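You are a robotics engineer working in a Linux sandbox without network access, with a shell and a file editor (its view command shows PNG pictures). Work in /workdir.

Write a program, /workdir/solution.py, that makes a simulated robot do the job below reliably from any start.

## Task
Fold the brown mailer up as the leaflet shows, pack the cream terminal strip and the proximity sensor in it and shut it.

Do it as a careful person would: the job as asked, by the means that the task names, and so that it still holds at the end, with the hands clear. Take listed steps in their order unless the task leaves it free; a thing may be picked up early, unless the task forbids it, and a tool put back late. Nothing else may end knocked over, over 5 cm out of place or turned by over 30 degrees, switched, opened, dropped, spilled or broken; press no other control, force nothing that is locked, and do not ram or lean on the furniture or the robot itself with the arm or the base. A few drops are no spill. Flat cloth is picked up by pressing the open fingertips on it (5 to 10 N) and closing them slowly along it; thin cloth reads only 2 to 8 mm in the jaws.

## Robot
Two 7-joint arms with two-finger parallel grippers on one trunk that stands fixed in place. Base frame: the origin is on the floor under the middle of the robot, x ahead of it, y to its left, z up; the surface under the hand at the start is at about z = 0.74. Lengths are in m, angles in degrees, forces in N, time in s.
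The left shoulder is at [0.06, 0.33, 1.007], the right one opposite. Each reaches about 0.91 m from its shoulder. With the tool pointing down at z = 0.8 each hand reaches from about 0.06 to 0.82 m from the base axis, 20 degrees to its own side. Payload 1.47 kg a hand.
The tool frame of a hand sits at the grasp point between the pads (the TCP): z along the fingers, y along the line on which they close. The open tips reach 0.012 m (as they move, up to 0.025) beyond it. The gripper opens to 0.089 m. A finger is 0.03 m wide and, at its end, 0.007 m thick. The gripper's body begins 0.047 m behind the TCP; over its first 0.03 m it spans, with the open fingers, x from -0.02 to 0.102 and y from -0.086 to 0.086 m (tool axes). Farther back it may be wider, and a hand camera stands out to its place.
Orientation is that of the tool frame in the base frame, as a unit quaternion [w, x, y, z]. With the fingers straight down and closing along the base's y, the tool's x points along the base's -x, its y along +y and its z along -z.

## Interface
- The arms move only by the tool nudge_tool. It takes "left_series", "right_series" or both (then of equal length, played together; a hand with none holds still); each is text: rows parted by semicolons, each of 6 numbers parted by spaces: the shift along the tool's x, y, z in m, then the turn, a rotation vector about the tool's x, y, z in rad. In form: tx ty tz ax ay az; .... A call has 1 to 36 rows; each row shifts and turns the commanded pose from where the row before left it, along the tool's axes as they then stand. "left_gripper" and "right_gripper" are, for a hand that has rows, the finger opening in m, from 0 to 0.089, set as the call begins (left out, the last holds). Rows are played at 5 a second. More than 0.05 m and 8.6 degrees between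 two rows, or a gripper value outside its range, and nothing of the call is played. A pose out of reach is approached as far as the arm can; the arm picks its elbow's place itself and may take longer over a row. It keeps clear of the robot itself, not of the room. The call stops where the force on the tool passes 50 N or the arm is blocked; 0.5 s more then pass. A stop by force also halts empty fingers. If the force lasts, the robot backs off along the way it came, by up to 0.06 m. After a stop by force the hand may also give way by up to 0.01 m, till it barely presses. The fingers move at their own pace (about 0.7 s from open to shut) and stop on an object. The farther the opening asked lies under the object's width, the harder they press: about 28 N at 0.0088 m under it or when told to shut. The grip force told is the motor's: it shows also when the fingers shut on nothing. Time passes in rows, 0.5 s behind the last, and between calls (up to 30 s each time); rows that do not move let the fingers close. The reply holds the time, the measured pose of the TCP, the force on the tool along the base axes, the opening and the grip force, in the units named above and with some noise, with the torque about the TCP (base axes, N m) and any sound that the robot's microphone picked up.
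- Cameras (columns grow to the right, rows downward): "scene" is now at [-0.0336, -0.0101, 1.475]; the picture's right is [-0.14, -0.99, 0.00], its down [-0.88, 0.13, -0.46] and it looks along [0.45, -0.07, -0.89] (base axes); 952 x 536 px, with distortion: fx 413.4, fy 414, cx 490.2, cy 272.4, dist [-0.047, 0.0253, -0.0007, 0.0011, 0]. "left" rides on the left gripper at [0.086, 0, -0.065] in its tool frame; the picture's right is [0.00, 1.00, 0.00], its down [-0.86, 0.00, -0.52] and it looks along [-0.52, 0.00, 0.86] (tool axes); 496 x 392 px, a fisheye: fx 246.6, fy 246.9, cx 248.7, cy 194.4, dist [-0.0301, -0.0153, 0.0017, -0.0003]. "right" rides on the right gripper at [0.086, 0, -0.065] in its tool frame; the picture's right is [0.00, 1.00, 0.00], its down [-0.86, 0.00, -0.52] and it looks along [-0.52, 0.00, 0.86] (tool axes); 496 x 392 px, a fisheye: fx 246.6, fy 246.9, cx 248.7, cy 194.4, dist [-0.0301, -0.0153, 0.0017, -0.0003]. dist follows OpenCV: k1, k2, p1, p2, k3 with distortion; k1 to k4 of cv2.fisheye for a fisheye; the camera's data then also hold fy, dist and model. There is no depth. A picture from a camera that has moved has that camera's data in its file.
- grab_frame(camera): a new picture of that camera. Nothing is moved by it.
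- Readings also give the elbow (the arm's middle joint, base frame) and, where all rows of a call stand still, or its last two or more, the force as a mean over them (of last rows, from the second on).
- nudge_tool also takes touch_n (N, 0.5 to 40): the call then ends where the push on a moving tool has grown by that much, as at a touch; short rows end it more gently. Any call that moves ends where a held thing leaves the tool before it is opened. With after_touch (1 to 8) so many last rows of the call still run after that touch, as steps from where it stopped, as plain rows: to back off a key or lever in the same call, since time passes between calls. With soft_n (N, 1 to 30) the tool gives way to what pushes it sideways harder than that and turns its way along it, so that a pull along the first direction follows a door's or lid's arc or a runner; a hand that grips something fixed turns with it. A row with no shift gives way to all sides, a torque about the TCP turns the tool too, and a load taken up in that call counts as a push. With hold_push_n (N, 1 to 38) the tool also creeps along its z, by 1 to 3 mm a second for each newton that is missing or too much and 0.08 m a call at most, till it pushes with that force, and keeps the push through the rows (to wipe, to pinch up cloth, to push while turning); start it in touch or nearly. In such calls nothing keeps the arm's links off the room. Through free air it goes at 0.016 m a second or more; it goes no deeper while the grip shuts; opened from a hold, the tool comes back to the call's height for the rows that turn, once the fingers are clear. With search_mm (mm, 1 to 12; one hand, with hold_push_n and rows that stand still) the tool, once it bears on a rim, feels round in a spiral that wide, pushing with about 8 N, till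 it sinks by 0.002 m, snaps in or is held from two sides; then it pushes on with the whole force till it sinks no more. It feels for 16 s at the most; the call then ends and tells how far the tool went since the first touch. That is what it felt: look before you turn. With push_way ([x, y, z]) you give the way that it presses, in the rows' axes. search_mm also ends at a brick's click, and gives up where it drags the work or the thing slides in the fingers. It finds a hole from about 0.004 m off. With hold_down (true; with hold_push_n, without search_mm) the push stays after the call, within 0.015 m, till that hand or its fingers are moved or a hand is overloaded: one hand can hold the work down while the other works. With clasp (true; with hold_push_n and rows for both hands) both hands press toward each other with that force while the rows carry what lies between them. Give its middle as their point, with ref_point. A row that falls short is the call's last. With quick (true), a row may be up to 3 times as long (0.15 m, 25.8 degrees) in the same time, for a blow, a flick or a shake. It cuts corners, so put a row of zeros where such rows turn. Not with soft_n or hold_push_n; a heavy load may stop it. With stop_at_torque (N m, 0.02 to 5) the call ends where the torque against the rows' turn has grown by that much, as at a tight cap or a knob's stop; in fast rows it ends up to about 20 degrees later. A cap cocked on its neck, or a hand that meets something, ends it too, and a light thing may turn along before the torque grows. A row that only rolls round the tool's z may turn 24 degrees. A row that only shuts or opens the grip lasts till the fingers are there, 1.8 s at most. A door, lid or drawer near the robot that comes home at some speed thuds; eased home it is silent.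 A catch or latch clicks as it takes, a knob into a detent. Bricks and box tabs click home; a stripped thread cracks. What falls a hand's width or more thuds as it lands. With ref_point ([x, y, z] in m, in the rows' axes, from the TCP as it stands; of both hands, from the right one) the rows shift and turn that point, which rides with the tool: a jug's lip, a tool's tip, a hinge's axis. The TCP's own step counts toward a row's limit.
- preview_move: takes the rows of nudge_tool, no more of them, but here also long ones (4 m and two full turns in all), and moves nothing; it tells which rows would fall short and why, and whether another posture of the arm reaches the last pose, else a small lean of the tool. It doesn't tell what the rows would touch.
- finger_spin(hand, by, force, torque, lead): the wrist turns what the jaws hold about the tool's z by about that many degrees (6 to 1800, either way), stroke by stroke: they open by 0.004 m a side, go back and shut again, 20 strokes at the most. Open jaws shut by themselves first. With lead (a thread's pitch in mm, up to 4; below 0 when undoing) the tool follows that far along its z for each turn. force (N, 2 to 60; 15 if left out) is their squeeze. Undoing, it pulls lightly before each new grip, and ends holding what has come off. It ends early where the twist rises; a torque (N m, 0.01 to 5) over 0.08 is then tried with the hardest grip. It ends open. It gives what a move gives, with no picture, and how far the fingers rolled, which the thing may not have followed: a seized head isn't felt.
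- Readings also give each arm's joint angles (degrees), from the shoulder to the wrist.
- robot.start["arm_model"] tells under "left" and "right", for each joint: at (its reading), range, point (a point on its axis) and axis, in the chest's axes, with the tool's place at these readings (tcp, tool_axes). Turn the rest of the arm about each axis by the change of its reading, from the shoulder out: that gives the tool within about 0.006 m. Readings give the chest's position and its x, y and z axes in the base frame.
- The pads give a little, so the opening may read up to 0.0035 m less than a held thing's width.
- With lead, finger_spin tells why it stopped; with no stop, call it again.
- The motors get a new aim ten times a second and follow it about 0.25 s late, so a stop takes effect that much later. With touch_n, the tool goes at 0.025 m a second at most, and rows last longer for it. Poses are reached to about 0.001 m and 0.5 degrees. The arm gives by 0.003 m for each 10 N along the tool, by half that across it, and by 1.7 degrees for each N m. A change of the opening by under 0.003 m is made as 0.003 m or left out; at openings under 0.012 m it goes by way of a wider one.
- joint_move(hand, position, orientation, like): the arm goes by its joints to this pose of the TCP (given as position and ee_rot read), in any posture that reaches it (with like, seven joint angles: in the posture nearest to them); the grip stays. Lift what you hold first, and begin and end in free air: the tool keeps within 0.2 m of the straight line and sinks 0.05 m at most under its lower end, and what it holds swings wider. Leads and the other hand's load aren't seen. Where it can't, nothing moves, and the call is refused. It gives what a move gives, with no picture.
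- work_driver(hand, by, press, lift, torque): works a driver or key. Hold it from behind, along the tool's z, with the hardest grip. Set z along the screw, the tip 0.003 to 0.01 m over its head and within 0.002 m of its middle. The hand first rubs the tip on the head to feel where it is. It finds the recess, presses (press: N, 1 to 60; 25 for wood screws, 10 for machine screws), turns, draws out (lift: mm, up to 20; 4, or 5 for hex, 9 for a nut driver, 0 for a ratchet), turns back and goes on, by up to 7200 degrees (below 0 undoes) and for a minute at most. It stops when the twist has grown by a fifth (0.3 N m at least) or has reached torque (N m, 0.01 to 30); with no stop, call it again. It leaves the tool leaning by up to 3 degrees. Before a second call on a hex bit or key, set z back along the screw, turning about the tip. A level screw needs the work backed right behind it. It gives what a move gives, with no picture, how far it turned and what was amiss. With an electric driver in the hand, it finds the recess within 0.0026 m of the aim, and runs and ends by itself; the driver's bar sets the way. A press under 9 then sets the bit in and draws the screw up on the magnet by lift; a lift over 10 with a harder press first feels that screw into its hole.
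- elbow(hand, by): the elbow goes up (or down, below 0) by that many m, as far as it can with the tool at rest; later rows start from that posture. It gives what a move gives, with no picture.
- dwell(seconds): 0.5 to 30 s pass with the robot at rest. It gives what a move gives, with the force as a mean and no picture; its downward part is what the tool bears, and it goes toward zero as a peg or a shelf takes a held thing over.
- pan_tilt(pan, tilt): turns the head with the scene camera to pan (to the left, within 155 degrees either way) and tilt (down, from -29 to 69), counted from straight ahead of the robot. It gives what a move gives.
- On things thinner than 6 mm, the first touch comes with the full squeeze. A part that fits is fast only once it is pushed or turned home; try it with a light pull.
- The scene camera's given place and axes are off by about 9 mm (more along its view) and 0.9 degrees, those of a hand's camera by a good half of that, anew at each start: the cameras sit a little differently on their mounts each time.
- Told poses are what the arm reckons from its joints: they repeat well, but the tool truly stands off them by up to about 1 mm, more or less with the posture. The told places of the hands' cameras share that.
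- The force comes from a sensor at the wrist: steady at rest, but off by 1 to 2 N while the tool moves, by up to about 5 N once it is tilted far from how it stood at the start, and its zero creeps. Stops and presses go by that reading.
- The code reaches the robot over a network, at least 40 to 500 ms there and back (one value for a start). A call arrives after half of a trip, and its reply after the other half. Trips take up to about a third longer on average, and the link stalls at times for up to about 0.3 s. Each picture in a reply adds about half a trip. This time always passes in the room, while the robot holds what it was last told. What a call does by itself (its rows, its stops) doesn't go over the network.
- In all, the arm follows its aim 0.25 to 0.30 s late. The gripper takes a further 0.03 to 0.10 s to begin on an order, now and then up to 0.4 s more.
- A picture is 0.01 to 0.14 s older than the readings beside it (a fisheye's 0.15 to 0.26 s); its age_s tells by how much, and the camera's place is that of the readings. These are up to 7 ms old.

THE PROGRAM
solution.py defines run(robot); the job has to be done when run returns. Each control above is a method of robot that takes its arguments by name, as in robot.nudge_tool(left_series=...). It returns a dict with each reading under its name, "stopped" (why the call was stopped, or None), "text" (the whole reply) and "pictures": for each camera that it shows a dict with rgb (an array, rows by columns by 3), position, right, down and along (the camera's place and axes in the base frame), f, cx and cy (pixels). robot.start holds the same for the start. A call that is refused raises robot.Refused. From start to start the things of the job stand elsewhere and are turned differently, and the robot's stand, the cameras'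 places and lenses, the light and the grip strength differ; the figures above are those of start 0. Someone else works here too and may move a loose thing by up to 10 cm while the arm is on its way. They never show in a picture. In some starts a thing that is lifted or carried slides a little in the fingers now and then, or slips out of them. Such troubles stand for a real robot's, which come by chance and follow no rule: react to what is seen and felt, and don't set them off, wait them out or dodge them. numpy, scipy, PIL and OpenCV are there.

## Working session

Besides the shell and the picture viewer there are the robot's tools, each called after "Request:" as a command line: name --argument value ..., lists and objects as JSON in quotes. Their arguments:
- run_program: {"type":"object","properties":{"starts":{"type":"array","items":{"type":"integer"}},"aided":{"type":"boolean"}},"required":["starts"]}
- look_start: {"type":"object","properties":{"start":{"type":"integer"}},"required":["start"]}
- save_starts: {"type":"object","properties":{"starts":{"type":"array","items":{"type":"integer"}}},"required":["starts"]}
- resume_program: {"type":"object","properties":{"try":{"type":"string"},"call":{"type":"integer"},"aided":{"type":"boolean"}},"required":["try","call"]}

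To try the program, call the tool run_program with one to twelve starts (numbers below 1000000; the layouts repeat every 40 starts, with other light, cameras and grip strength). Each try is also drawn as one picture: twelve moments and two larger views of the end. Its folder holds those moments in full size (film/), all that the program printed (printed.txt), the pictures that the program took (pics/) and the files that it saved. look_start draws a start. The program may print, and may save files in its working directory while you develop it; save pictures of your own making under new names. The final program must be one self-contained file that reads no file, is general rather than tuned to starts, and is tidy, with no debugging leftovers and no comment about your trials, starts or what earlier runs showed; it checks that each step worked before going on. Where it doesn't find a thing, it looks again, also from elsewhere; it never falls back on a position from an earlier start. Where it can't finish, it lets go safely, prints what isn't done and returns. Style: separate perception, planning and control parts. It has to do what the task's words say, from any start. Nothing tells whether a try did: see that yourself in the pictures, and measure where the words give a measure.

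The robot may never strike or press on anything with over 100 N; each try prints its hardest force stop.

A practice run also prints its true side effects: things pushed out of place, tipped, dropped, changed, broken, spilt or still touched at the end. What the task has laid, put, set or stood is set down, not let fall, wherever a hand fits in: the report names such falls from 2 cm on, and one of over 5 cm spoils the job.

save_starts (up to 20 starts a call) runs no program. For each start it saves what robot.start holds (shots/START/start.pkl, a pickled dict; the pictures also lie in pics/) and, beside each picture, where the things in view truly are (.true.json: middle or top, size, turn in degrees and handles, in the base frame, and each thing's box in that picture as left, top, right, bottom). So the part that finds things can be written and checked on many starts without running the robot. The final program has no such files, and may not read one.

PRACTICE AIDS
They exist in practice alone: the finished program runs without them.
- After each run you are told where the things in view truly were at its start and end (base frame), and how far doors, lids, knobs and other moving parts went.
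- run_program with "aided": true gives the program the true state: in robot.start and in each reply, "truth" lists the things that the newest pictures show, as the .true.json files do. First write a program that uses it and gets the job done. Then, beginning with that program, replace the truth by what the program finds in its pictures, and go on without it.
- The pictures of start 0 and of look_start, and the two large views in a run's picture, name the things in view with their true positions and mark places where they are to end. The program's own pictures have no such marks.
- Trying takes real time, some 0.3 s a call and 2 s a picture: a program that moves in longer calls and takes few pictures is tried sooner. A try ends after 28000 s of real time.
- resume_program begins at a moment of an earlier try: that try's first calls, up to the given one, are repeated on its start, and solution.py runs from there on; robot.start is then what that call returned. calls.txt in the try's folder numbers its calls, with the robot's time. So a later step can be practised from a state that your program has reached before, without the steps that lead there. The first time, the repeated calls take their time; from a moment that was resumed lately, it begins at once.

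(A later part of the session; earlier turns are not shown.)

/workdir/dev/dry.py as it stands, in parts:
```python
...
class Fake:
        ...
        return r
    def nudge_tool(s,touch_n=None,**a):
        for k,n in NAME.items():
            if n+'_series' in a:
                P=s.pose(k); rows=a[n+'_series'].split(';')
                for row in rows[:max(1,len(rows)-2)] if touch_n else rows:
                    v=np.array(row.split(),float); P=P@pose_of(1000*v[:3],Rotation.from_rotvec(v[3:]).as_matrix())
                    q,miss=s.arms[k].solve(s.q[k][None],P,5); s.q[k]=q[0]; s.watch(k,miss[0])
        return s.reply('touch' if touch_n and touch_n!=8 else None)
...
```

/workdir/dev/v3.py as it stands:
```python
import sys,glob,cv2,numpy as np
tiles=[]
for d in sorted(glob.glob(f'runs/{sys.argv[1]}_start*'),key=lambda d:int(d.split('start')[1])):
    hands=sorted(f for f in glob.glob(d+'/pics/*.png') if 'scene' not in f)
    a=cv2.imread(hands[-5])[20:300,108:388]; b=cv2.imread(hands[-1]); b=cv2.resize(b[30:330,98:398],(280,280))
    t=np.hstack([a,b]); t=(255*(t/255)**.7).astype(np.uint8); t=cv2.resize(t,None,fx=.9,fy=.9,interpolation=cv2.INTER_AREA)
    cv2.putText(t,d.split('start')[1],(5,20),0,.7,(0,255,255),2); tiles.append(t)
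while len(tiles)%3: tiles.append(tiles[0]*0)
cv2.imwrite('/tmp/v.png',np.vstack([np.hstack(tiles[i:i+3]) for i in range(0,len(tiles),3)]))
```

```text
truly, parts that move: brown mailer right lid wing turns from 90 (shut) to 0 (open) degrees: 0 at the start, -4.5 to 172 on the way, 103.2 at the end; brown mailer right back ear turns from 90 (shut) to 0 (open) degrees: 0 at the start, -5.3 to 134 on the way, 89.5 at the end; brown mailer left lid wing turns from 90 (shut) to 0 (open) degrees: 0 at the start, 0 to 172 on the way, 103.2 at the end; brown mailer lid turns from 90 (shut) to 0 (open) degrees: -0 at the start, -1.6 to 91.5 on the way, 91.5 at the end; brown mailer left back ear turns from 90 (shut) to 0 (open) degrees: 0 at the start, -5.3 to 137.2 on the way, 89.5 at the end; brown mailer tuck flap turns from 90 (shut) to 0 (open) degrees: -0 at the start, -0.3 to 121.6 on the way, 88.1 at the end; brown mailer left inner wall turns from 90 (shut) to 0 (open) degrees: 0 at the start, 0 to 108.4 on the way, 93.2 at the end; brown mailer right wall top turns from 90 (shut) to 0 (open) degrees: 0 at the start, 0 to 99.1 on the way, 90 at the end
The mailer is folded, packed and shut.

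start 235: the program ran to its end; ended at 917 s after 323 calls; force stops 0; side effects: none; picture: runs/065_start235/film.png
truly, at the start (base frame, m): brown mailer middle [0.315, -0.008, 0.741], turned -104.0 degrees; cream terminal strip middle [0.346, 0.333, 0.748], turned -9.0 degrees; brown mailer inside top [0.319, -0.009, 0.743], turned -104.0 degrees; proximity sensor middle [0.384, -0.321, 0.752], turned -86.0 degrees; brown mailer right lid wing middle [0.458, -0.153, 0.741], turned to 0.0 degrees (shut 90.0, open 0.0); brown mailer left lid wing middle [0.51, 0.051, 0.741], turned to 0.0 degrees (shut 90.0, open 0.0); brown mailer right back ear middle [0.37, -0.14, 0.741], turned to 0.0 degrees (shut 90.0, open 0.0); brown mailer left back ear middle [0.427, 0.082, 0.741], turned to 0.0 degrees (shut 90.0, open 0.0); brown mailer left inner wall middle [0.363, 0.18, 0.741], turned to 0.0 degrees (shut 90.0, open 0.0); brown mailer lid middle [0.484, -0.051, 0.741], turned to -0.0 degrees (shut 90.0, open 0.0); brown mailer left wall top middle [0.354, 0.147, 0.741], turned to 0.0 degrees (shut 90.0, open 0.0); grey t-shirt middle [0.557, 0.467, 0.784], its own corners (two of the hem, then the upper outer ends) [[0.566, 0.373, 0.744], [0.538, 0.478, 0.742], [0.686, 0.387, 0.752], [0.497, 0.398, 0.741]], the middle of its top edge [0.589, 0.578, 0.744], 12% lying open; brown mailer tuck flap middle [0.564, -0.071, 0.741], turned to -0.0 degrees (shut 90.0, open 0.0); brown mailer right inner wall middle [0.267, -0.196, 0.741], turned to 0.0 degrees (shut 90.0, open 0.0); brown mailer right wall top middle [0.275, -0.163, 0.741], turned to 0.0 degrees (shut 90.0, open 0.0); yellow cloth middle [0.516, -0.479, 0.757], its own corners [[0.617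, -0.454, 0.748], [0.596, -0.534, 0.741], [0.464, -0.515, 0.741], [0.467, -0.379, 0.741]], 29% lying open
truly, at the end (base frame, m): brown mailer middle [0.412, 0.063, 0.741], turned -77.0 degrees; cream terminal strip middle [0.352, 0.309, 0.748], turned -9.0 degrees; brown mailer inside top [0.415, 0.064, 0.743], turned -77.0 degrees; proximity sensor middle [0.384, -0.321, 0.752], turned -86.0 degrees; grey t-shirt middle [0.557, 0.467, 0.784], its own corners (two of the hem, then the upper outer ends) [[0.566, 0.373, 0.744], [0.538, 0.478, 0.742], [0.686, 0.387, 0.752], [0.497, 0.398, 0.741]], the middle of its top edge [0.589, 0.578, 0.744], 12% lying open; brown mailer left lid wing middle [0.445, 0.179, 0.86], turned to 0.2 degrees (shut 90.0, open 0.0); brown mailer right lid wing middle [0.492, -0.027, 0.86], turned to 0.1 degrees (shut 90.0, open 0.0); brown mailer right wall top middle [0.432, -0.025, 0.805], turned to 84.0 degrees (shut 90.0, open 0.0); yellow cloth middle [0.516, -0.479, 0.757], its own corners [[0.617, -0.454, 0.748], [0.596, -0.534, 0.741], [0.464, -0.515, 0.741], [0.467, -0.379, 0.741]], 29% lying open; brown mailer left wall top middle [0.381, 0.198, 0.788], turned to 51.8 degrees (shut 90.0, open 0.0); brown mailer left inner wall middle [0.387, 0.172, 0.808], turned to 51.9 degrees (shut 90.0, open 0.0); brown mailer right front ear middle [0.401, -0.032, 0.772], turned to 89.5 degrees (shut 90.0, open 0.0); brown mailer right outer wall middle [0.432, -0.028, 0.773], turned to 89.6 degrees (shut 90.0, open 0.0); brown mailer tuck flap middle [0.468, 0.076, 0.942], turned to 1.2 degrees (shut 90.0, open 0.0); brown mailer right inner wall middle [0.431, -0.021, 0.774], turned to 95.3 degrees (shut 90.0, open 0.0); folded grey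 t-shirt middle [0.403, 0.731, 0.769], turned -89.0 degrees
truly, parts that move: brown mailer right lid wing turns from 90 (shut) to 0 (open) degrees: 0 at the start, 0 to 0.2 on the way, 0.1 at the end; brown mailer left lid wing turns from 90 (shut) to 0 (open) degrees: 0 at the start, 0 to 0.2 on the way, 0.2 at the end; brown mailer right back ear turns from 90 (shut) to 0 (open) degrees: 0 at the start, -5.4 to 134.3 on the way, 89.5 at the end; brown mailer left back ear turns from 90 (shut) to 0 (open) degrees: 0 at the start, -5.4 to 138 on the way, 84.6 at the end; brown mailer left inner wall turns from 90 (shut) to 0 (open) degrees: 0 at the start, 0 to 99.6 on the way, 51.9 at the end; brown mailer lid turns from 90 (shut) to 0 (open) degrees: -0 at the start, -0.1 to 5.9 on the way, 0.8 at the end; brown mailer left wall top turns from 90 (shut) to 0 (open) degrees: 0 at the start, 0 to 99.6 on the way, 51.8 at the end; brown mailer tuck flap turns from 90 (shut) to 0 (open) degrees: -0 at the start, -0.5 to 2.3 on the way, 1.2 at the end
Stopped: the left side wall does not click home. Not done: fold the ears and the side walls in; pack the parts; fold the wings and the tuck; shut the lid.

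start 236: the program ran to its end; ended at 1016 s after 404 calls; force stops 0; side effects: none; picture: runs/065_start236/film.png
truly, at the start (base frame, m): brown mailer middle [0.381, -0.082, 0.741], turned -62.0 degrees; cream terminal strip middle [0.401, 0.236, 0.748], turned -1.0 degrees; brown mailer inside top [0.385, -0.08, 0.743], turned -62.0 degrees; proximity sensor middle [0.41, -0.392, 0.752], turned -65.0 degrees; brown mailer right inner wall middle [0.474, -0.253, 0.741], turned to 0.0 degrees (shut 90.0, open 0.0); brown mailer right wall top middle [0.458, -0.222, 0.741], turned to 0.0 degrees (shut 90.0, open 0.0); brown mailer right outer wall middle [0.441, -0.192, 0.741], turned to -0.0 degrees (shut 90.0, open 0.0); brown mailer right front ear middle [0.36, -0.224, 0.741], turned to -0.0 degrees (shut 90.0, open 0.0); brown mailer right back ear middle [0.512, -0.142, 0.741], turned to 0.0 degrees (shut 90.0, open 0.0); brown mailer front wall middle [0.304, -0.124, 0.741], turned to 0.0 degrees (shut 90.0, open 0.0); yellow cloth middle [0.566, -0.529, 0.757], its own corners [[0.667, -0.504, 0.748], [0.647, -0.584, 0.741], [0.514, -0.565, 0.741], [0.517, -0.429, 0.741]], 29% lying open; brown mailer right lid wing middle [0.585, -0.091, 0.741], turned to 0.0 degrees (shut 90.0, open 0.0); brown mailer left back ear middle [0.403, 0.06, 0.741], turned to 0.0 degrees (shut 90.0, open 0.0); brown mailer left outer wall middle [0.322, 0.028, 0.741], turned to -0.0 degrees (shut 90.0, open 0.0); brown mailer back wall middle [0.459, -0.04, 0.741], turned to -0.0 degrees (shut 90.0, open 0.0); brown mailer left wall top middle [0.305, 0.059, 0.741], turned to 0.0 degrees (shut 90.0, open 0.0)
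truly, at the end (base frame, m): brown mailer middle [0.456, -0.024, 0.741], turned -82.0 degrees; grey t-shirt middle [0.607, 0.417, 0.784], its own corners (two of the hem, then the upper outer ends) [[0.616, 0.323, 0.744], [0.588, 0.428, 0.742], [0.736, 0.337, 0.752], [0.547, 0.348, 0.741]], the middle of its top edge [0.639, 0.528, 0.744], 12% lying open; brown mailer left wall top middle [0.443, 0.065, 0.805], turned to 85.8 degrees (shut 90.0, open 0.0); brown mailer right wall top middle [0.469, -0.113, 0.805], turned to 89.6 degrees (shut 90.0, open 0.0); yellow cloth middle [0.566, -0.529, 0.757], its own corners [[0.667, -0.504, 0.748], [0.647, -0.584, 0.741], [0.514, -0.565, 0.741], [0.517, -0.429, 0.741]], 29% lying open; brown mailer left outer wall middle [0.443, 0.069, 0.773], turned to 89.6 degrees (shut 90.0, open 0.0); brown mailer right outer wall middle [0.47, -0.117, 0.773], turned to 89.6 degrees (shut 90.0, open 0.0); brown mailer left inner wall middle [0.444, 0.061, 0.774], turned to 93.5 degrees (shut 90.0, open 0.0); brown mailer right inner wall middle [0.469, -0.109, 0.774], turned to 89.8 degrees (shut 90.0, open 0.0); brown mailer lid middle [0.457, -0.024, 0.802], turned to 91.4 degrees (shut 90.0, open 0.0); brown mailer front wall middle [0.4, -0.032, 0.773], turned to 89.4 degrees (shut 90.0, open 0.0)
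truly, parts that move: brown mailer right inner wall turns from 90 (shut) to 0 (open) degrees: 0 at the start, 0 to 109.9 on the way, 89.8 at the end; brown mailer right wall top turns from 90 (shut) to 0 (open) degrees: 0 at the start, 0 to 99.6 on the way, 89.6 at the end; brown mailer right outer wall turns from 90 (shut) to 0 (open) degrees: -0 at the start, -0 to 90.4 on the way, 89.6 at the end; brown mailer right front ear turns from 90 (shut) to 0 (open) degrees: -0 at the start, -12 to 146.6 on the way, 89.5 at the end; brown mailer right back ear turns from 90 (shut) to 0 (open) degrees: 0 at the start, -4.9 to 139.6 on the way, 89.5 at the end; brown mailer front wall turns from 90 (shut) to 0 (open) degrees: 0 at the start, 0 to 142.2 on the way, 89.4 at the end; brown mailer right lid wing turns from 90 (shut) to 0 (open) degrees: 0 at the start, -8.3 to 172 on the way, 103.2 at the end; brown mailer left back ear turns from 90 (shut) to 0 (open) degrees: 0 at the start, -4.9 to 136 on the way, 89.5 at the end
The mailer is folded, packed and shut.

start 237: the program ran to its end; ended at 911 s after 372 calls; force stops 0; side effects: none; picture: runs/065_start237/film.png
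truly, at the start (base frame, m): brown mailer middle [0.429, -0.071, 0.741], turned -94.0 degrees; cream terminal strip middle [0.431, 0.362, 0.748], turned -54.0 degrees; brown mailer inside top [0.433, -0.071, 0.743], turned -94.0 degrees; proximity sensor middle [0.433, -0.373, 0.752], turned -95.0 degrees; brown mailer right inner wall middle [0.416, -0.265, 0.741], turned to 0.0 degrees (shut 90.0, open 0.0); brown mailer right wall top middle [0.418, -0.231, 0.741], turned to 0.0 degrees (shut 90.0, open 0.0); brown mailer left inner wall middle [0.441, 0.123, 0.741], turned to 0.0 degrees (shut 90.0, open 0.0); brown mailer left wall top middle [0.439, 0.088, 0.741], turned to 0.0 degrees (shut 90.0, open 0.0); brown mailer right back ear middle [0.508, -0.191, 0.741], turned to 0.0 degrees (shut 90.0, open 0.0); brown mailer right outer wall middle [0.421, -0.196, 0.741], turned to -0.0 degrees (shut 90.0, open 0.0); brown mailer left outer wall middle [0.437, 0.054, 0.741], turned to -0.0 degrees (shut 90.0, open 0.0); yellow cloth middle [0.566, -0.479, 0.757], its own corners [[0.667, -0.454, 0.748], [0.646, -0.534, 0.741], [0.514, -0.515, 0.741], [0.517, -0.379, 0.741]], 29% lying open; brown mailer left front ear middle [0.349, 0.049, 0.741], turned to -0.0 degrees (shut 90.0, open 0.0); brown mailer right lid wing middle [0.596, -0.187, 0.741], turned to 0.0 degrees (shut 90.0, open 0.0); brown mailer left back ear middle [0.522, 0.038, 0.741], turned to 0.0 degrees (shut 90.0, open 0.0); brown mailer right front ear middle [0.335, -0.18, 0.741], turned to -0.0 degrees (shut 90.0, open 0.0)
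truly, at the end (base frame, m): grey t-shirt middle [0.607, 0.467, 0.784], its own corners (two of the hem, then the upper outer ends) [[0.616, 0.373, 0.744], [0.588, 0.478, 0.742], [0.736, 0.387, 0.752], [0.547, 0.398, 0.741]], the middle of its top edge [0.639, 0.578, 0.744], 12% lying open; brown mailer left wall top middle [0.446, 0.166, 0.805], turned to 88.1 degrees (shut 90.0, open 0.0); brown mailer right wall top middle [0.487, -0.009, 0.805], turned to 83.9 degrees (shut 90.0, open 0.0); brown mailer left outer wall middle [0.445, 0.17, 0.773], turned to 89.6 degrees (shut 90.0, open 0.0); brown mailer left inner wall middle [0.447, 0.163, 0.774], turned to 91.2 degrees (shut 90.0, open 0.0); brown mailer left lid wing middle [0.45, 0.153, 0.78], turned to 103.2 degrees (shut 90.0, open 0.0); brown mailer right outer wall middle [0.487, -0.013, 0.773], turned to 89.6 degrees (shut 90.0, open 0.0); brown mailer right inner wall middle [0.486, -0.006, 0.774], turned to 95.4 degrees (shut 90.0, open 0.0); yellow cloth middle [0.566, -0.479, 0.757], its own corners [[0.667, -0.454, 0.748], [0.646, -0.534, 0.741], [0.514, -0.515, 0.741], [0.517, -0.379, 0.741]], 29% lying open; folded grey t-shirt middle [0.453, 0.731, 0.769], turned -89.0 degrees; brown mailer lid middle [0.467, 0.079, 0.802], turned to 91.5 degrees (shut 90.0, open 0.0); folded grey t-shirt middle [0.459, 0.738, 0.75], turned -91.0 degrees; brown mailer front wall middle [0.411, 0.066, 0.773], turned to 89.4 degrees (shut 90.0, open 0.0); brown mailer tuck flap middle [0.414, 0.066, 0.772], turned to 88.1 degrees (shut 90.0, open 0.0)
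truly, parts that move: brown mailer right inner wall turns from 90 (shut) to 0 (open) degrees: 0 at the start, 0 to 108.1 on the way, 95.4 at the end; brown mailer right wall top turns from 90 (shut) to 0 (open) degrees: 0 at the start, 0 to 99.2 on the way, 83.9 at the end; brown mailer left inner wall turns from 90 (shut) to 0 (open) degrees: 0 at the start, 0 to 108.8 on the way, 91.2 at the end; brown mailer left wall top turns from 90 (shut) to 0 (open) degrees: 0 at the start, 0 to 99 on the way, 88.1 at the end; brown mailer right back ear turns from 90 (shut) to 0 (open) degrees: 0 at the start, -4.8 to 134 on the way, 89.5 at the end; brown mailer right outer wall turns from 90 (shut) to 0 (open) degrees: -0 at the start, -0 to 90.4 on the way, 89.6 at the end; brown mailer left outer wall turns from 90 (shut) to 0 (open) degrees: -0 at the start, -0 to 90.4 on the way, 89.6 at the end; brown mailer left front ear turns from 90 (shut) to 0 (open) degrees: -0 at the start, -12.7 to 144 on the way, 89.5 at the end
The mailer is folded, packed and shut.

start 239: the program ran to its end; ended at 988 s after 376 calls; force stops 0; side effects: none; picture: runs/065_start239/film.png
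truly, at the start (base frame, m): brown mailer middle [0.456, -0.057, 0.741], turned -76.0 degrees; cream terminal strip middle [0.455, 0.298, 0.748], turned 30.0 degrees; brown mailer inside top [0.46, -0.056, 0.743], turned -76.0 degrees; proximity sensor middle [0.464, -0.378, 0.752], turned -117.0 degrees; brown mailer left wall top middle [0.417, 0.098, 0.741], turned to 0.0 degrees (shut 90.0, open 0.0); brown mailer left inner wall middle [0.409, 0.132, 0.741], turned to 0.0 degrees (shut 90.0, open 0.0); brown mailer left outer wall middle [0.426, 0.065, 0.741], turned to -0.0 degrees (shut 90.0, open 0.0); brown mailer left back ear middle [0.512, 0.076, 0.741], turned to 0.0 degrees (shut 90.0, open 0.0); brown mailer left front ear middle [0.344, 0.034, 0.741], turned to -0.0 degrees (shut 90.0, open 0.0); brown mailer left lid wing middle [0.6, 0.088, 0.741], turned to 0.0 degrees (shut 90.0, open 0.0); brown mailer back wall middle [0.542, -0.035, 0.741], turned to -0.0 degrees (shut 90.0, open 0.0); brown mailer front wall middle [0.371, -0.078, 0.741], turned to 0.0 degrees (shut 90.0, open 0.0); brown mailer lid middle [0.625, -0.014, 0.741], turned to -0.0 degrees (shut 90.0, open 0.0); yellow cloth middle [0.616, -0.53, 0.757], its own corners [[0.717, -0.504, 0.748], [0.696, -0.585, 0.741], [0.564, -0.565, 0.741], [0.567, -0.429, 0.741]], 29% lying open; brown mailer tuck flap middle [0.706, 0.006, 0.741], turned to -0.0 degrees (shut 90.0, open 0.0); brown mailer right back ear middle [0.568, -0.147, 0.741], turned to 0.0 degrees (shut 90.0, open 0.0)
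truly, at the end (base frame, m): grey t-shirt middle [0.657, 0.417, 0.784], its own corners (two of the hem, then the upper outer ends) [[0.666, 0.323, 0.744], [0.638, 0.427, 0.742], [0.786, 0.336, 0.752], [0.598, 0.348, 0.741]], the middle of its top edge [0.69, 0.527, 0.744], 12% lying open; brown mailer left wall top middle [0.471, 0.118, 0.804], turned to 90.7 degrees (shut 90.0, open 0.0); brown mailer right wall top middle [0.489, -0.061, 0.805], turned to 86.0 degrees (shut 90.0, open 0.0); brown mailer left outer wall middle [0.47, 0.122, 0.773], turned to 89.6 degrees (shut 90.0, open 0.0); brown mailer left inner wall middle [0.471, 0.115, 0.773], turned to 88.6 degrees (shut 90.0, open 0.0); brown mailer right outer wall middle [0.489, -0.064, 0.773], turned to 89.6 degrees (shut 90.0, open 0.0); brown mailer right inner wall middle [0.488, -0.057, 0.774], turned to 93.3 degrees (shut 90.0, open 0.0); yellow cloth middle [0.616, -0.53, 0.757], its own corners [[0.717, -0.504, 0.748], [0.696, -0.585, 0.741], [0.564, -0.565, 0.741], [0.567, -0.429, 0.741]], 29% lying open; folded grey t-shirt middle [0.504, 0.681, 0.769], turned -89.0 degrees; brown mailer lid middle [0.48, 0.029, 0.802], turned to 91.4 degrees (shut 90.0, open 0.0); folded grey t-shirt middle [0.509, 0.687, 0.75], turned -91.0 degrees; brown mailer front wall middle [0.423, 0.023, 0.773], turned to 89.4 degrees (shut 90.0, open 0.0)
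truly, parts that move: brown mailer left wall top turns from 90 (shut) to 0 (open) degrees: 0 at the start, 0 to 99.3 on the way, 90.7 at the end; brown mailer left inner wall turns from 90 (shut) to 0 (open) degrees: 0 at the start, 0 to 106.7 on the way, 88.6 at the end; brown mailer left outer wall turns from 90 (shut) to 0 (open) degrees: -0 at the start, -0 to 90.4 on the way, 89.6 at the end; brown mailer left back ear turns from 90 (shut) to 0 (open) degrees: 0 at the start, -4.5 to 140.5 on the way, 89.5 at the end; brown mailer left front ear turns from 90 (shut) to 0 (open) degrees: -0 at the start, -10.8 to 143.3 on the way, 89.5 at the end; brown mailer left lid wing turns from 90 (shut) to 0 (open) degrees: 0 at the start, 0 to 172 on the way, 103.2 at the end; brown mailer back wall turns from 90 (shut) to 0 (open) degrees: -0 at the start, -0 to 137.7 on the way, 91 at the end; brown mailer front wall turns from 90 (shut) to 0 (open) degrees: 0 at the start, 0 to 141.6 on the way, 89.4 at the end
The mailer is folded, packed and shut.

start 200: the program ran to its end; ended at 901 s after 369 calls; force stops 0; side effects: none; picture: runs/065_start200/film.png
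truly, at the start (base frame, m): brown mailer middle [0.33, 0.031, 0.741], turned -77.0 degrees; cream terminal strip middle [0.364, 0.309, 0.748], turned 150.0 degrees; brown mailer inside top [0.334, 0.032, 0.743], turned -77.0 degrees; proximity sensor middle [0.378, -0.31, 0.752], turned -98.0 degrees; brown mailer left back ear middle [0.389, 0.162, 0.741], turned to 0.0 degrees (shut 90.0, open 0.0); brown mailer right back ear middle [0.439, -0.062, 0.741], turned to 0.0 degrees (shut 90.0, open 0.0); brown mailer left lid wing middle [0.477, 0.172, 0.741], turned to 0.0 degrees (shut 90.0, open 0.0); brown mailer right wall top middle [0.364, -0.125, 0.741], turned to 0.0 degrees (shut 90.0, open 0.0); brown mailer right inner wall middle [0.372, -0.158, 0.741], turned to 0.0 degrees (shut 90.0, open 0.0); brown mailer right outer wall middle [0.357, -0.091, 0.741], turned to -0.0 degrees (shut 90.0, open 0.0); brown mailer left wall top middle [0.295, 0.187, 0.741], turned to 0.0 degrees (shut 90.0, open 0.0); brown mailer left inner wall middle [0.288, 0.221, 0.741], turned to 0.0 degrees (shut 90.0, open 0.0); brown mailer left outer wall middle [0.303, 0.153, 0.741], turned to -0.0 degrees (shut 90.0, open 0.0); brown mailer right lid wing middle [0.523, -0.033, 0.741], turned to 0.0 degrees (shut 90.0, open 0.0); brown mailer back wall middle [0.416, 0.051, 0.741], turned to -0.0 degrees (shut 90.0, open 0.0); brown mailer right front ear middle [0.27, -0.1, 0.741], turned to -0.0 degrees (shut 90.0, open 0.0)
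truly, at the end (base frame, m): grey t-shirt middle [0.557, 0.517, 0.784], its own corners (two of the hem, then the upper outer ends) [[0.566, 0.423, 0.744], [0.538, 0.527, 0.742], [0.686, 0.436, 0.752], [0.498, 0.448, 0.741]], the middle of its top edge [0.59, 0.627, 0.744], 12% lying open; yellow cloth middle [0.516, -0.43, 0.757], its own corners [[0.617, -0.404, 0.748], [0.596, -0.485, 0.741], [0.464, -0.465, 0.741], [0.467, -0.329, 0.741]], 29% lying open; brown mailer left wall top middle [0.422, 0.117, 0.805], turned to 84.4 degrees (shut 90.0, open 0.0); brown mailer right wall top middle [0.444, -0.062, 0.805], turned to 87.2 degrees (shut 90.0, open 0.0); brown mailer left outer wall middle [0.422, 0.12, 0.773], turned to 89.6 degrees (shut 90.0, open 0.0); brown mailer left inner wall middle [0.423, 0.113, 0.774], turned to 95.0 degrees (shut 90.0, open 0.0); brown mailer right outer wall middle [0.444, -0.066, 0.773], turned to 89.6 degrees (shut 90.0, open 0.0); brown mailer right inner wall middle [0.443, -0.059, 0.774], turned to 92.1 degrees (shut 90.0, open 0.0); brown mailer lid middle [0.433, 0.027, 0.802], turned to 91.4 degrees (shut 90.0, open 0.0); brown mailer front wall middle [0.377, 0.02, 0.773], turned to 89.4 degrees (shut 90.0, open 0.0)
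truly, parts that move: brown mailer left back ear turns from 90 (shut) to 0 (open) degrees: 0 at the start, -3.9 to 140.5 on the way, 89.5 at the end; brown mailer right back ear turns from 90 (shut) to 0 (open) degrees: 0 at the start, -3.9 to 135.3 on the way, 89.5 at the end; brown mailer left lid wing turns from 90 (shut) to 0 (open) degrees: 0 at the start, 0 to 172 on the way, 103.2 at the end; brown mailer right wall top turns from 90 (shut) to 0 (open) degrees: 0 at the start, 0 to 98.8 on the way, 87.2 at the end; brown mailer right inner wall turns from 90 (shut) to 0 (open) degrees: 0 at the start, 0 to 109.7 on the way, 92.1 at the end; brown mailer right outer wall turns from 90 (shut) to 0 (open) degrees: -0 at the start, -0 to 90.4 on the way, 89.6 at the end; brown mailer left wall top turns from 90 (shut) to 0 (open) degrees: 0 at the start, 0 to 99.6 on the way, 84.4 at the end; brown mailer left inner wall turns from 90 (shut) to 0 (open) degrees: 0 at the start, 0 to 108.2 on the way, 95 at the end
The mailer is folded, packed and shut.

start 203: the program ran to its end; ended at 914 s after 368 calls; force stops 0; side effects: none; picture: runs/065_start203/film.png
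truly, at the start (base frame, m): brown mailer middle [0.388, -0.078, 0.741], turned -79.0 degrees; cream terminal strip middle [0.368, 0.289, 0.748], turned 46.0 degrees; brown mailer inside top [0.392, -0.077, 0.743], turned -79.0 degrees; proximity sensor middle [0.386, -0.414, 0.752], turned -66.0 degrees; brown mailer left back ear middle [0.45, 0.052, 0.741], turned to 0.0 degrees (shut 90.0, open 0.0); brown mailer left lid wing middle [0.538, 0.06, 0.741], turned to 0.0 degrees (shut 90.0, open 0.0); brown mailer left inner wall middle [0.35, 0.113, 0.741], turned to 0.0 degrees (shut 90.0, open 0.0); brown mailer left wall top middle [0.356, 0.079, 0.741], turned to 0.0 degrees (shut 90.0, open 0.0); brown mailer left outer wall middle [0.363, 0.045, 0.741], turned to -0.0 degrees (shut 90.0, open 0.0); brown mailer lid middle [0.559, -0.043, 0.741], turned to -0.0 degrees (shut 90.0, open 0.0); brown mailer back wall middle [0.474, -0.06, 0.741], turned to -0.0 degrees (shut 90.0, open 0.0); brown mailer tuck flap middle [0.64, -0.027, 0.741], turned to -0.0 degrees (shut 90.0, open 0.0); brown mailer left front ear middle [0.28, 0.018, 0.741], turned to -0.0 degrees (shut 90.0, open 0.0); brown mailer right wall top middle [0.42, -0.234, 0.741], turned to 0.0 degrees (shut 90.0, open 0.0); brown mailer right inner wall middle [0.427, -0.268, 0.741], turned to 0.0 degrees (shut 90.0, open 0.0); grey t-shirt middle [0.557, 0.417, 0.784], its own corners (two of the hem, then the upper outer ends) [[0.566, 0.323, 0.744], [0.538, 0.428, 0.742], [0.686, 0.337, 0.752], [0.497, 0.348, 0.741]], the middle of its top edge [0.589, 0.528, 0.744], 12% lying open
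truly, at the end (base frame, m): grey t-shirt middle [0.557, 0.417, 0.784], its own corners (two of the hem, then the upper outer ends) [[0.566, 0.323, 0.744], [0.538, 0.428, 0.742], [0.686, 0.337, 0.752], [0.497, 0.348, 0.741]], the middle of its top edge [0.589, 0.528, 0.744], 12% lying open; brown mailer left wall top middle [0.41, 0.105, 0.805], turned to 83.8 degrees (shut 90.0, open 0.0); brown mailer right wall top middle [0.435, -0.074, 0.804], turned to 90.6 degrees (shut 90.0, open 0.0); yellow cloth middle [0.516, -0.529, 0.757], its own corners [[0.617, -0.504, 0.748], [0.597, -0.584, 0.741], [0.464, -0.565, 0.741], [0.467, -0.429, 0.741]], 29% lying open; brown mailer left outer wall middle [0.41, 0.108, 0.773], turned to 89.6 degrees (shut 90.0, open 0.0); brown mailer right outer wall middle [0.435, -0.077, 0.773], turned to 89.6 degrees (shut 90.0, open 0.0); brown mailer left inner wall middle [0.411, 0.101, 0.774], turned to 95.5 degrees (shut 90.0, open 0.0); brown mailer right inner wall middle [0.434, -0.07, 0.773], turned to 88.7 degrees (shut 90.0, open 0.0); folded grey t-shirt middle [0.403, 0.681, 0.769], turned -89.0 degrees; brown mailer lid middle [0.423, 0.016, 0.802], turned to 91.4 degrees (shut 90.0, open 0.0); folded grey t-shirt middle [0.409, 0.688, 0.75], turned -91.0 degrees; brown mailer front wall middle [0.366, 0.008, 0.773], turned to 89.4 degrees (shut 90.0, open 0.0); brown mailer back wall middle [0.478, 0.023, 0.773], turned to 91.0 degrees (shut 90.0, open 0.0)
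truly, parts that move: brown mailer left back ear turns from 90 (shut) to 0 (open) degrees: 0 at the start, -4.1 to 134.7 on the way, 89.5 at the end; brown mailer left lid wing turns from 90 (shut) to 0 (open) degrees: 0 at the start, 0 to 172 on the way, 103.2 at the end; brown mailer left inner wall turns from 90 (shut) to 0 (open) degrees: 0 at the start, 0 to 108.4 on the way, 95.5 at the end; brown mailer left wall top turns from 90 (shut) to 0 (open) degrees: 0 at the start, 0 to 99.6 on the way, 83.8 at the end; brown mailer left outer wall turns from 90 (shut) to 0 (open) degrees: -0 at the start, -0 to 90.4 on the way, 89.6 at the end; brown mailer lid turns from 90 (shut) to 0 (open) degrees: -0 at the start, -1.6 to 91.4 on the way, 91.4 at the end; brown mailer back wall turns from 90 (shut) to 0 (open) degrees: -0 at the start, -0 to 137.5 on the way, 91 at the end; brown mailer tuck flap turns from 90 (shut) to 0 (open) degrees: -0 at the start, -0.7 to 122.6 on the way, 88.2 at the end
The mailer is folded, packed and shut.

start 206: the program ran to its end; ended at 1021 s after 369 calls; force stops 0; side effects: none; picture: runs/065_start206/film.png
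truly, at the start (base frame, m): brown mailer middle [0.385, -0.051, 0.741], turned -93.0 degrees; cream terminal strip middle [0.385, 0.306, 0.748], turned -76.0 degrees; brown mailer inside top [0.389, -0.051, 0.743], turned -93.0 degrees; proximity sensor middle [0.378, -0.373, 0.752], turned -107.0 degrees; brown mailer right back ear middle [0.466, -0.17, 0.741], turned to 0.0 degrees (shut 90.0, open 0.0); brown mailer right lid wing middle [0.555, -0.164, 0.741], turned to 0.0 degrees (shut 90.0, open 0.0); brown mailer right inner wall middle [0.376, -0.245, 0.741], turned to 0.0 degrees (shut 90.0, open 0.0); brown mailer right wall top middle [0.378, -0.211, 0.741], turned to 0.0 degrees (shut 90.0, open 0.0); brown mailer right outer wall middle [0.379, -0.176, 0.741], turned to -0.0 degrees (shut 90.0, open 0.0); mailer leaflet middle [0.759, -0.173, 0.873], turned -96.0 degrees; brown mailer left inner wall middle [0.394, 0.143, 0.741], turned to 0.0 degrees (shut 90.0, open 0.0); brown mailer lid middle [0.559, -0.059, 0.741], turned to -0.0 degrees (shut 90.0, open 0.0); brown mailer back wall middle [0.473, -0.055, 0.741], turned to -0.0 degrees (shut 90.0, open 0.0); brown mailer left wall top middle [0.392, 0.109, 0.741], turned to 0.0 degrees (shut 90.0, open 0.0); brown mailer left outer wall middle [0.391, 0.074, 0.741], turned to -0.0 degrees (shut 90.0, open 0.0); brown mailer left back ear middle [0.477, 0.06, 0.741], turned to 0.0 degrees (shut 90.0, open 0.0)
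truly, at the end (base frame, m): grey t-shirt middle [0.557, 0.417, 0.784], its own corners (two of the hem, then the upper outer ends) [[0.566, 0.323, 0.744], [0.538, 0.428, 0.742], [0.686, 0.337, 0.752], [0.497, 0.348, 0.741]], the middle of its top edge [0.589, 0.528, 0.744], 12% lying open; brown mailer left wall top middle [0.391, 0.105, 0.805], turned to 85.8 degrees (shut 90.0, open 0.0); brown mailer right wall top middle [0.428, -0.072, 0.804], turned to 91.6 degrees (shut 90.0, open 0.0); yellow cloth middle [0.516, -0.529, 0.757], its own corners [[0.617, -0.504, 0.748], [0.597, -0.584, 0.741], [0.464, -0.565, 0.741], [0.467, -0.429, 0.741]], 29% lying open; brown mailer right outer wall middle [0.429, -0.075, 0.773], turned to 89.6 degrees (shut 90.0, open 0.0); brown mailer left outer wall middle [0.39, 0.108, 0.773], turned to 89.6 degrees (shut 90.0, open 0.0); brown mailer left inner wall middle [0.392, 0.101, 0.774], turned to 93.6 degrees (shut 90.0, open 0.0); brown mailer right inner wall middle [0.427, -0.068, 0.773], turned to 87.7 degrees (shut 90.0, open 0.0); brown mailer left lid wing middle [0.395, 0.092, 0.78], turned to 103.2 degrees (shut 90.0, open 0.0); folded grey t-shirt middle [0.403, 0.681, 0.769], turned -89.0 degrees; brown mailer lid middle [0.41, 0.017, 0.802], turned to 91.4 degrees (shut 90.0, open 0.0); brown mailer back wall middle [0.464, 0.028, 0.773], turned to 91.0 degrees (shut 90.0, open 0.0); brown mailer front wall middle [0.354, 0.005, 0.773], turned to 89.4 degrees (shut 90.0, open 0.0); folded grey t-shirt middle [0.409, 0.688, 0.75], turned -91.0 degrees
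truly, parts that move: brown mailer right back ear turns from 90 (shut) to 0 (open) degrees: 0 at the start, -4.3 to 136.3 on the way, 89.5 at the end; brown mailer right lid wing turns from 90 (shut) to 0 (open) degrees: 0 at the start, -7.4 to 172 on the way, 103.2 at the end; brown mailer right inner wall turns from 90 (shut) to 0 (open) degrees: 0 at the start, 0 to 109 on the way, 87.7 at the end; brown mailer right wall top turns from 90 (shut) to 0 (open) degrees: 0 at the start, 0 to 99 on the way, 91.6 at the end; brown mailer right outer wall turns from 90 (shut) to 0 (open) degrees: -0 at the start, -0 to 90.4 on the way, 89.6 at the end; brown mailer left inner wall turns from 90 (shut) to 0 (open) degrees: 0 at the start, 0 to 108.7 on the way, 93.6 at the end; brown mailer lid turns from 90 (shut) to 0 (open) degrees: -0 at the start, -1.4 to 91.4 on the way, 91.4 at the end; brown mailer back wall turns from 90 (shut) to 0 (open) degrees: -0 at the start, -0 to 137.6 on the way, 91 at the end
The mailer is folded, packed and shut.

start 211: the program ran to its end; ended at 986 s after 399 calls; force stops 0; side effects: none; picture: runs/065_start211/film.png
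truly, at the start (base frame, m): brown mailer middle [0.305, 0.019, 0.741], turned -95.0 degrees; cream terminal strip middle [0.34, 0.329, 0.748], turned 51.0 degrees; brown mailer inside top [0.309, 0.019, 0.743], turned -95.0 degrees; proximity sensor middle [0.355, -0.285, 0.752], turned -76.0 degrees; brown mailer left back ear middle [0.402, 0.126, 0.741], turned to 0.0 degrees (shut 90.0, open 0.0); brown mailer left inner wall middle [0.322, 0.212, 0.741], turned to 0.0 degrees (shut 90.0, open 0.0); brown mailer left wall top middle [0.319, 0.178, 0.741], turned to 0.0 degrees (shut 90.0, open 0.0); brown mailer left lid wing middle [0.489, 0.109, 0.741], turned to 0.0 degrees (shut 90.0, open 0.0); brown mailer left outer wall middle [0.316, 0.143, 0.741], turned to -0.0 degrees (shut 90.0, open 0.0); brown mailer back wall middle [0.393, 0.011, 0.741], turned to -0.0 degrees (shut 90.0, open 0.0); brown mailer lid middle [0.479, 0.004, 0.741], turned to -0.0 degrees (shut 90.0, open 0.0); brown mailer left front ear middle [0.229, 0.141, 0.741], turned to -0.0 degrees (shut 90.0, open 0.0); brown mailer right back ear middle [0.382, -0.103, 0.741], turned to 0.0 degrees (shut 90.0, open 0.0); brown mailer right outer wall middle [0.295, -0.106, 0.741], turned to -0.0 degrees (shut 90.0, open 0.0); brown mailer right wall top middle [0.292, -0.14, 0.741], turned to 0.0 degrees (shut 90.0, open 0.0); brown mailer right inner wall middle [0.289, -0.174, 0.741], turned to 0.0 degrees (shut 90.0, open 0.0)
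truly, at the end (base frame, m): grey t-shirt middle [0.557, 0.517, 0.784], its own corners (two of the hem, then the upper outer ends) [[0.565, 0.423, 0.744], [0.538, 0.528, 0.742], [0.686, 0.437, 0.752], [0.497, 0.448, 0.741]], the middle of its top edge [0.589, 0.628, 0.744], 12% lying open; yellow cloth middle [0.516, -0.429, 0.757], its own corners [[0.617, -0.404, 0.748], [0.596, -0.484, 0.741], [0.464, -0.465, 0.741], [0.467, -0.329, 0.741]], 29% lying open; brown mailer left wall top middle [0.406, 0.15, 0.805], turned to 88.4 degrees (shut 90.0, open 0.0); brown mailer right wall top middle [0.437, -0.028, 0.805], turned to 89.5 degrees (shut 90.0, open 0.0); brown mailer left outer wall middle [0.405, 0.153, 0.773], turned to 89.6 degrees (shut 90.0, open 0.0); brown mailer right outer wall middle [0.437, -0.031, 0.773], turned to 89.6 degrees (shut 90.0, open 0.0); brown mailer left inner wall middle [0.407, 0.146, 0.774], turned to 91.0 degrees (shut 90.0, open 0.0); brown mailer right inner wall middle [0.436, -0.024, 0.774], turned to 89.8 degrees (shut 90.0, open 0.0); brown mailer left lid wing middle [0.409, 0.137, 0.78], turned to 103.2 degrees (shut 90.0, open 0.0); brown mailer lid middle [0.422, 0.061, 0.802], turned to 91.5 degrees (shut 90.0, open 0.0); brown mailer front wall middle [0.365, 0.051, 0.773], turned to 89.4 degrees (shut 90.0, open 0.0); brown mailer back wall middle [0.477, 0.071, 0.773], turned to 90.9 degrees (shut 90.0, open 0.0)
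truly, parts that move: brown mailer left back ear turns from 90 (shut) to 0 (open) degrees: 0 at the start, -4.4 to 142.9 on the way, 89.5 at the end; brown mailer left inner wall turns from 90 (shut) to 0 (open) degrees: 0 at the start, 0 to 108.3 on the way, 91 at the end; brown mailer left wall top turns from 90 (shut) to 0 (open) degrees: 0 at the start, 0 to 99.6 on the way, 88.4 at the end; brown mailer left lid wing turns from 90 (shut) to 0 (open) degrees: 0 at the start, 0 to 172 on the way, 103.2 at the end; brown mailer left outer wall turns from 90 (shut) to 0 (open) degrees: -0 at the start, -0 to 90.4 on the way, 89.6 at the end; brown mailer back wall turns from 90 (shut) to 0 (open) degrees: -0 at the start, -0 to 137.6 on the way, 90.9 at the end; brown mailer lid turns from 90 (shut) to 0 (open) degrees: -0 at the start, -1.4 to 91.5 on the way, 91.5 at the end; brown mailer left front ear turns from 90 (shut) to 0 (open) degrees: -0 at the start, -12.9 to 146.3 on the way, 89.5 at the end
The mailer is folded, packed and shut.

start 231: the program ran to its end; ended at 975 s after 373 calls; force stops 0; side effects: none; picture: runs/065_start231/film.png
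truly, at the start (base frame, m): brown mailer middle [0.552, -0.003, 0.741], turned -84.0 degrees; cream terminal strip middle [0.63, 0.338, 0.748], turned 2.0 degrees; brown mailer inside top [0.556, -0.002, 0.743], turned -84.0 degrees; proximity sensor middle [0.629, -0.326, 0.752], turned -117.0 degrees; brown mailer right front ear middle [0.479, -0.127, 0.741], turned to -0.0 degrees (shut 90.0, open 0.0); brown mailer right inner wall middle [0.574, -0.196, 0.741], turned to 0.0 degrees (shut 90.0, open 0.0); brown mailer right wall top middle [0.57, -0.162, 0.741], turned to 0.0 degrees (shut 90.0, open 0.0); brown mailer right outer wall middle [0.566, -0.127, 0.741], turned to -0.0 degrees (shut 90.0, open 0.0); brown mailer front wall middle [0.465, -0.013, 0.741], turned to 0.0 degrees (shut 90.0, open 0.0); brown mailer right back ear middle [0.651, -0.107, 0.741], turned to 0.0 degrees (shut 90.0, open 0.0); folded grey t-shirt middle [0.653, 0.731, 0.769], turned -89.0 degrees; folded grey t-shirt middle [0.659, 0.738, 0.75], turned -91.0 degrees; brown mailer back wall middle [0.64, 0.007, 0.741], turned to -0.0 degrees (shut 90.0, open 0.0); brown mailer left front ear middle [0.453, 0.102, 0.741], turned to -0.0 degrees (shut 90.0, open 0.0)
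truly, at the end (base frame, m): brown mailer left wall top middle [0.5, 0.089, 0.805], turned to 84.8 degrees (shut 90.0, open 0.0); brown mailer right wall top middle [0.513, -0.091, 0.805], turned to 83.2 degrees (shut 90.0, open 0.0); brown mailer left outer wall middle [0.5, 0.092, 0.773], turned to 89.6 degrees (shut 90.0, open 0.0); brown mailer left inner wall middle [0.5, 0.085, 0.774], turned to 94.5 degrees (shut 90.0, open 0.0); brown mailer right outer wall middle [0.513, -0.094, 0.773], turned to 89.6 degrees (shut 90.0, open 0.0); brown mailer right inner wall middle [0.513, -0.087, 0.774], turned to 96.1 degrees (shut 90.0, open 0.0); brown mailer lid middle [0.507, -0.001, 0.802], turned to 91.5 degrees (shut 90.0, open 0.0)
truly, parts that move: brown mailer right front ear turns from 90 (shut) to 0 (open) degrees: -0 at the start, -12.3 to 147.5 on the way, 89.5 at the end; brown mailer right inner wall turns from 90 (shut) to 0 (open) degrees: 0 at the start, 0 to 107.3 on the way, 96.1 at the end; brown mailer right wall top turns from 90 (shut) to 0 (open) degrees: 0 at the start, 0 to 99.7 on the way, 83.2 at the end; brown mailer right outer wall turns from 90 (shut) to 0 (open) degrees: -0 at the start, -0 to 90.4 on the way, 89.6 at the end; brown mailer front wall turns from 90 (shut) to 0 (open) degrees: 0 at the start, 0 to 142.3 on the way, 89.4 at the end; brown mailer right back ear turns from 90 (shut) to 0 (open) degrees: 0 at the start, -4.8 to 138.4 on the way, 89.5 at the end; brown mailer back wall turns from 90 (shut) to 0 (open) degrees: -0 at the start, -0 to 137.9 on the way, 90.9 at the end; brown mailer left front ear turns from 90 (shut) to 0 (open) degrees: -0 at the start, -12.3 to 142.9 on the way, 89.5 at the end
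The mailer is folded, packed and shut.
```

```bash
cd /workdir; python3 dev/v3.py 065; python3 -c "
import cv2; a=cv2.imread('/tmp/v.png'); cv2.imwrite('/tmp/v.png',cv2.resize(a,None,fx=.75,fy=.75,interpolation=cv2.INTER_AREA))"; ls runs/065_start235/pics/*.png | xargs -n1 basename | sed 's/.png//; s/_scene/s/; s/_left/L/; s/_right/R/' | tr '\n' ' '; echo; sed -n 222,290p runs/065_start235/calls.txt | sed 's/nudge_tool/n/; s/ s / /' | cut -c1-100 | tr '\n' ';'; echo; ls runs/065_start235/film
```

```text
000L 000R 000s 007s 010s 016L 020L 023L 031R 035R 038R 041s 046s 051s 092s 094L 099s 103s 118s 120L 127s 131s 148s 155s 159s 175s 179s 186s 229s 233s 
222 599.7 n;223 601.0 n;224 602.6 n;225 604.4 n;226 606.0 n;227 607.8 n;228 609.5 n;229 611.2 n;230 612.4 n;231 613.6 n;232 615.0 n;233 616.3 n;234 617.6 n;235 619.1 n;236 620.6 n;237 623.4 n;238 624.7 n;239 627.6 n;240 629.8 joint_move;241 630.9 n;242 633.4 n;243 636.2 n;244 638.4 n;245 640.9 n;246 643.8 n;247 644.9 n;248 650.3 n;249 663.0 dwell;250 664.5 n;251 666.0 n;252 667.5 n;253 668.7 n;254 670.5 n;255 671.6 n;256 672.5 n;257 673.4 n;258 674.3 n;259 675.7 n;260 682.6 n;261 688.6 n;262 694.5 n;263 700.4 n;264 706.3 n;265 712.2 n;266 718.1 n;267 724.0 n;268 729.9 n;269 735.8 n;270 741.7 n;271 747.6 n;272 753.5 n;273 754.6 n;274 755.9 n;275 761.8 n;276 764.3 n;277 765.6 n;278 768.3 n;279 770.5 joint_move;280 771.6 n;281 774.1 n;282 776.8 n;283 778.9 n;284 781.4 n;285 784.2 n;286 785.4 n;287 790.8 n;288 803.5 dwell;289 804.9 n;290 806.4 n;
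00_0s.png
01_29s.png
02_87s.png
03_129s.png
04_206s.png
05_280s.png
06_367s.png
07_477s.png
08_544s.png
09_650s.png
10_811s.png
11_917s.png
```

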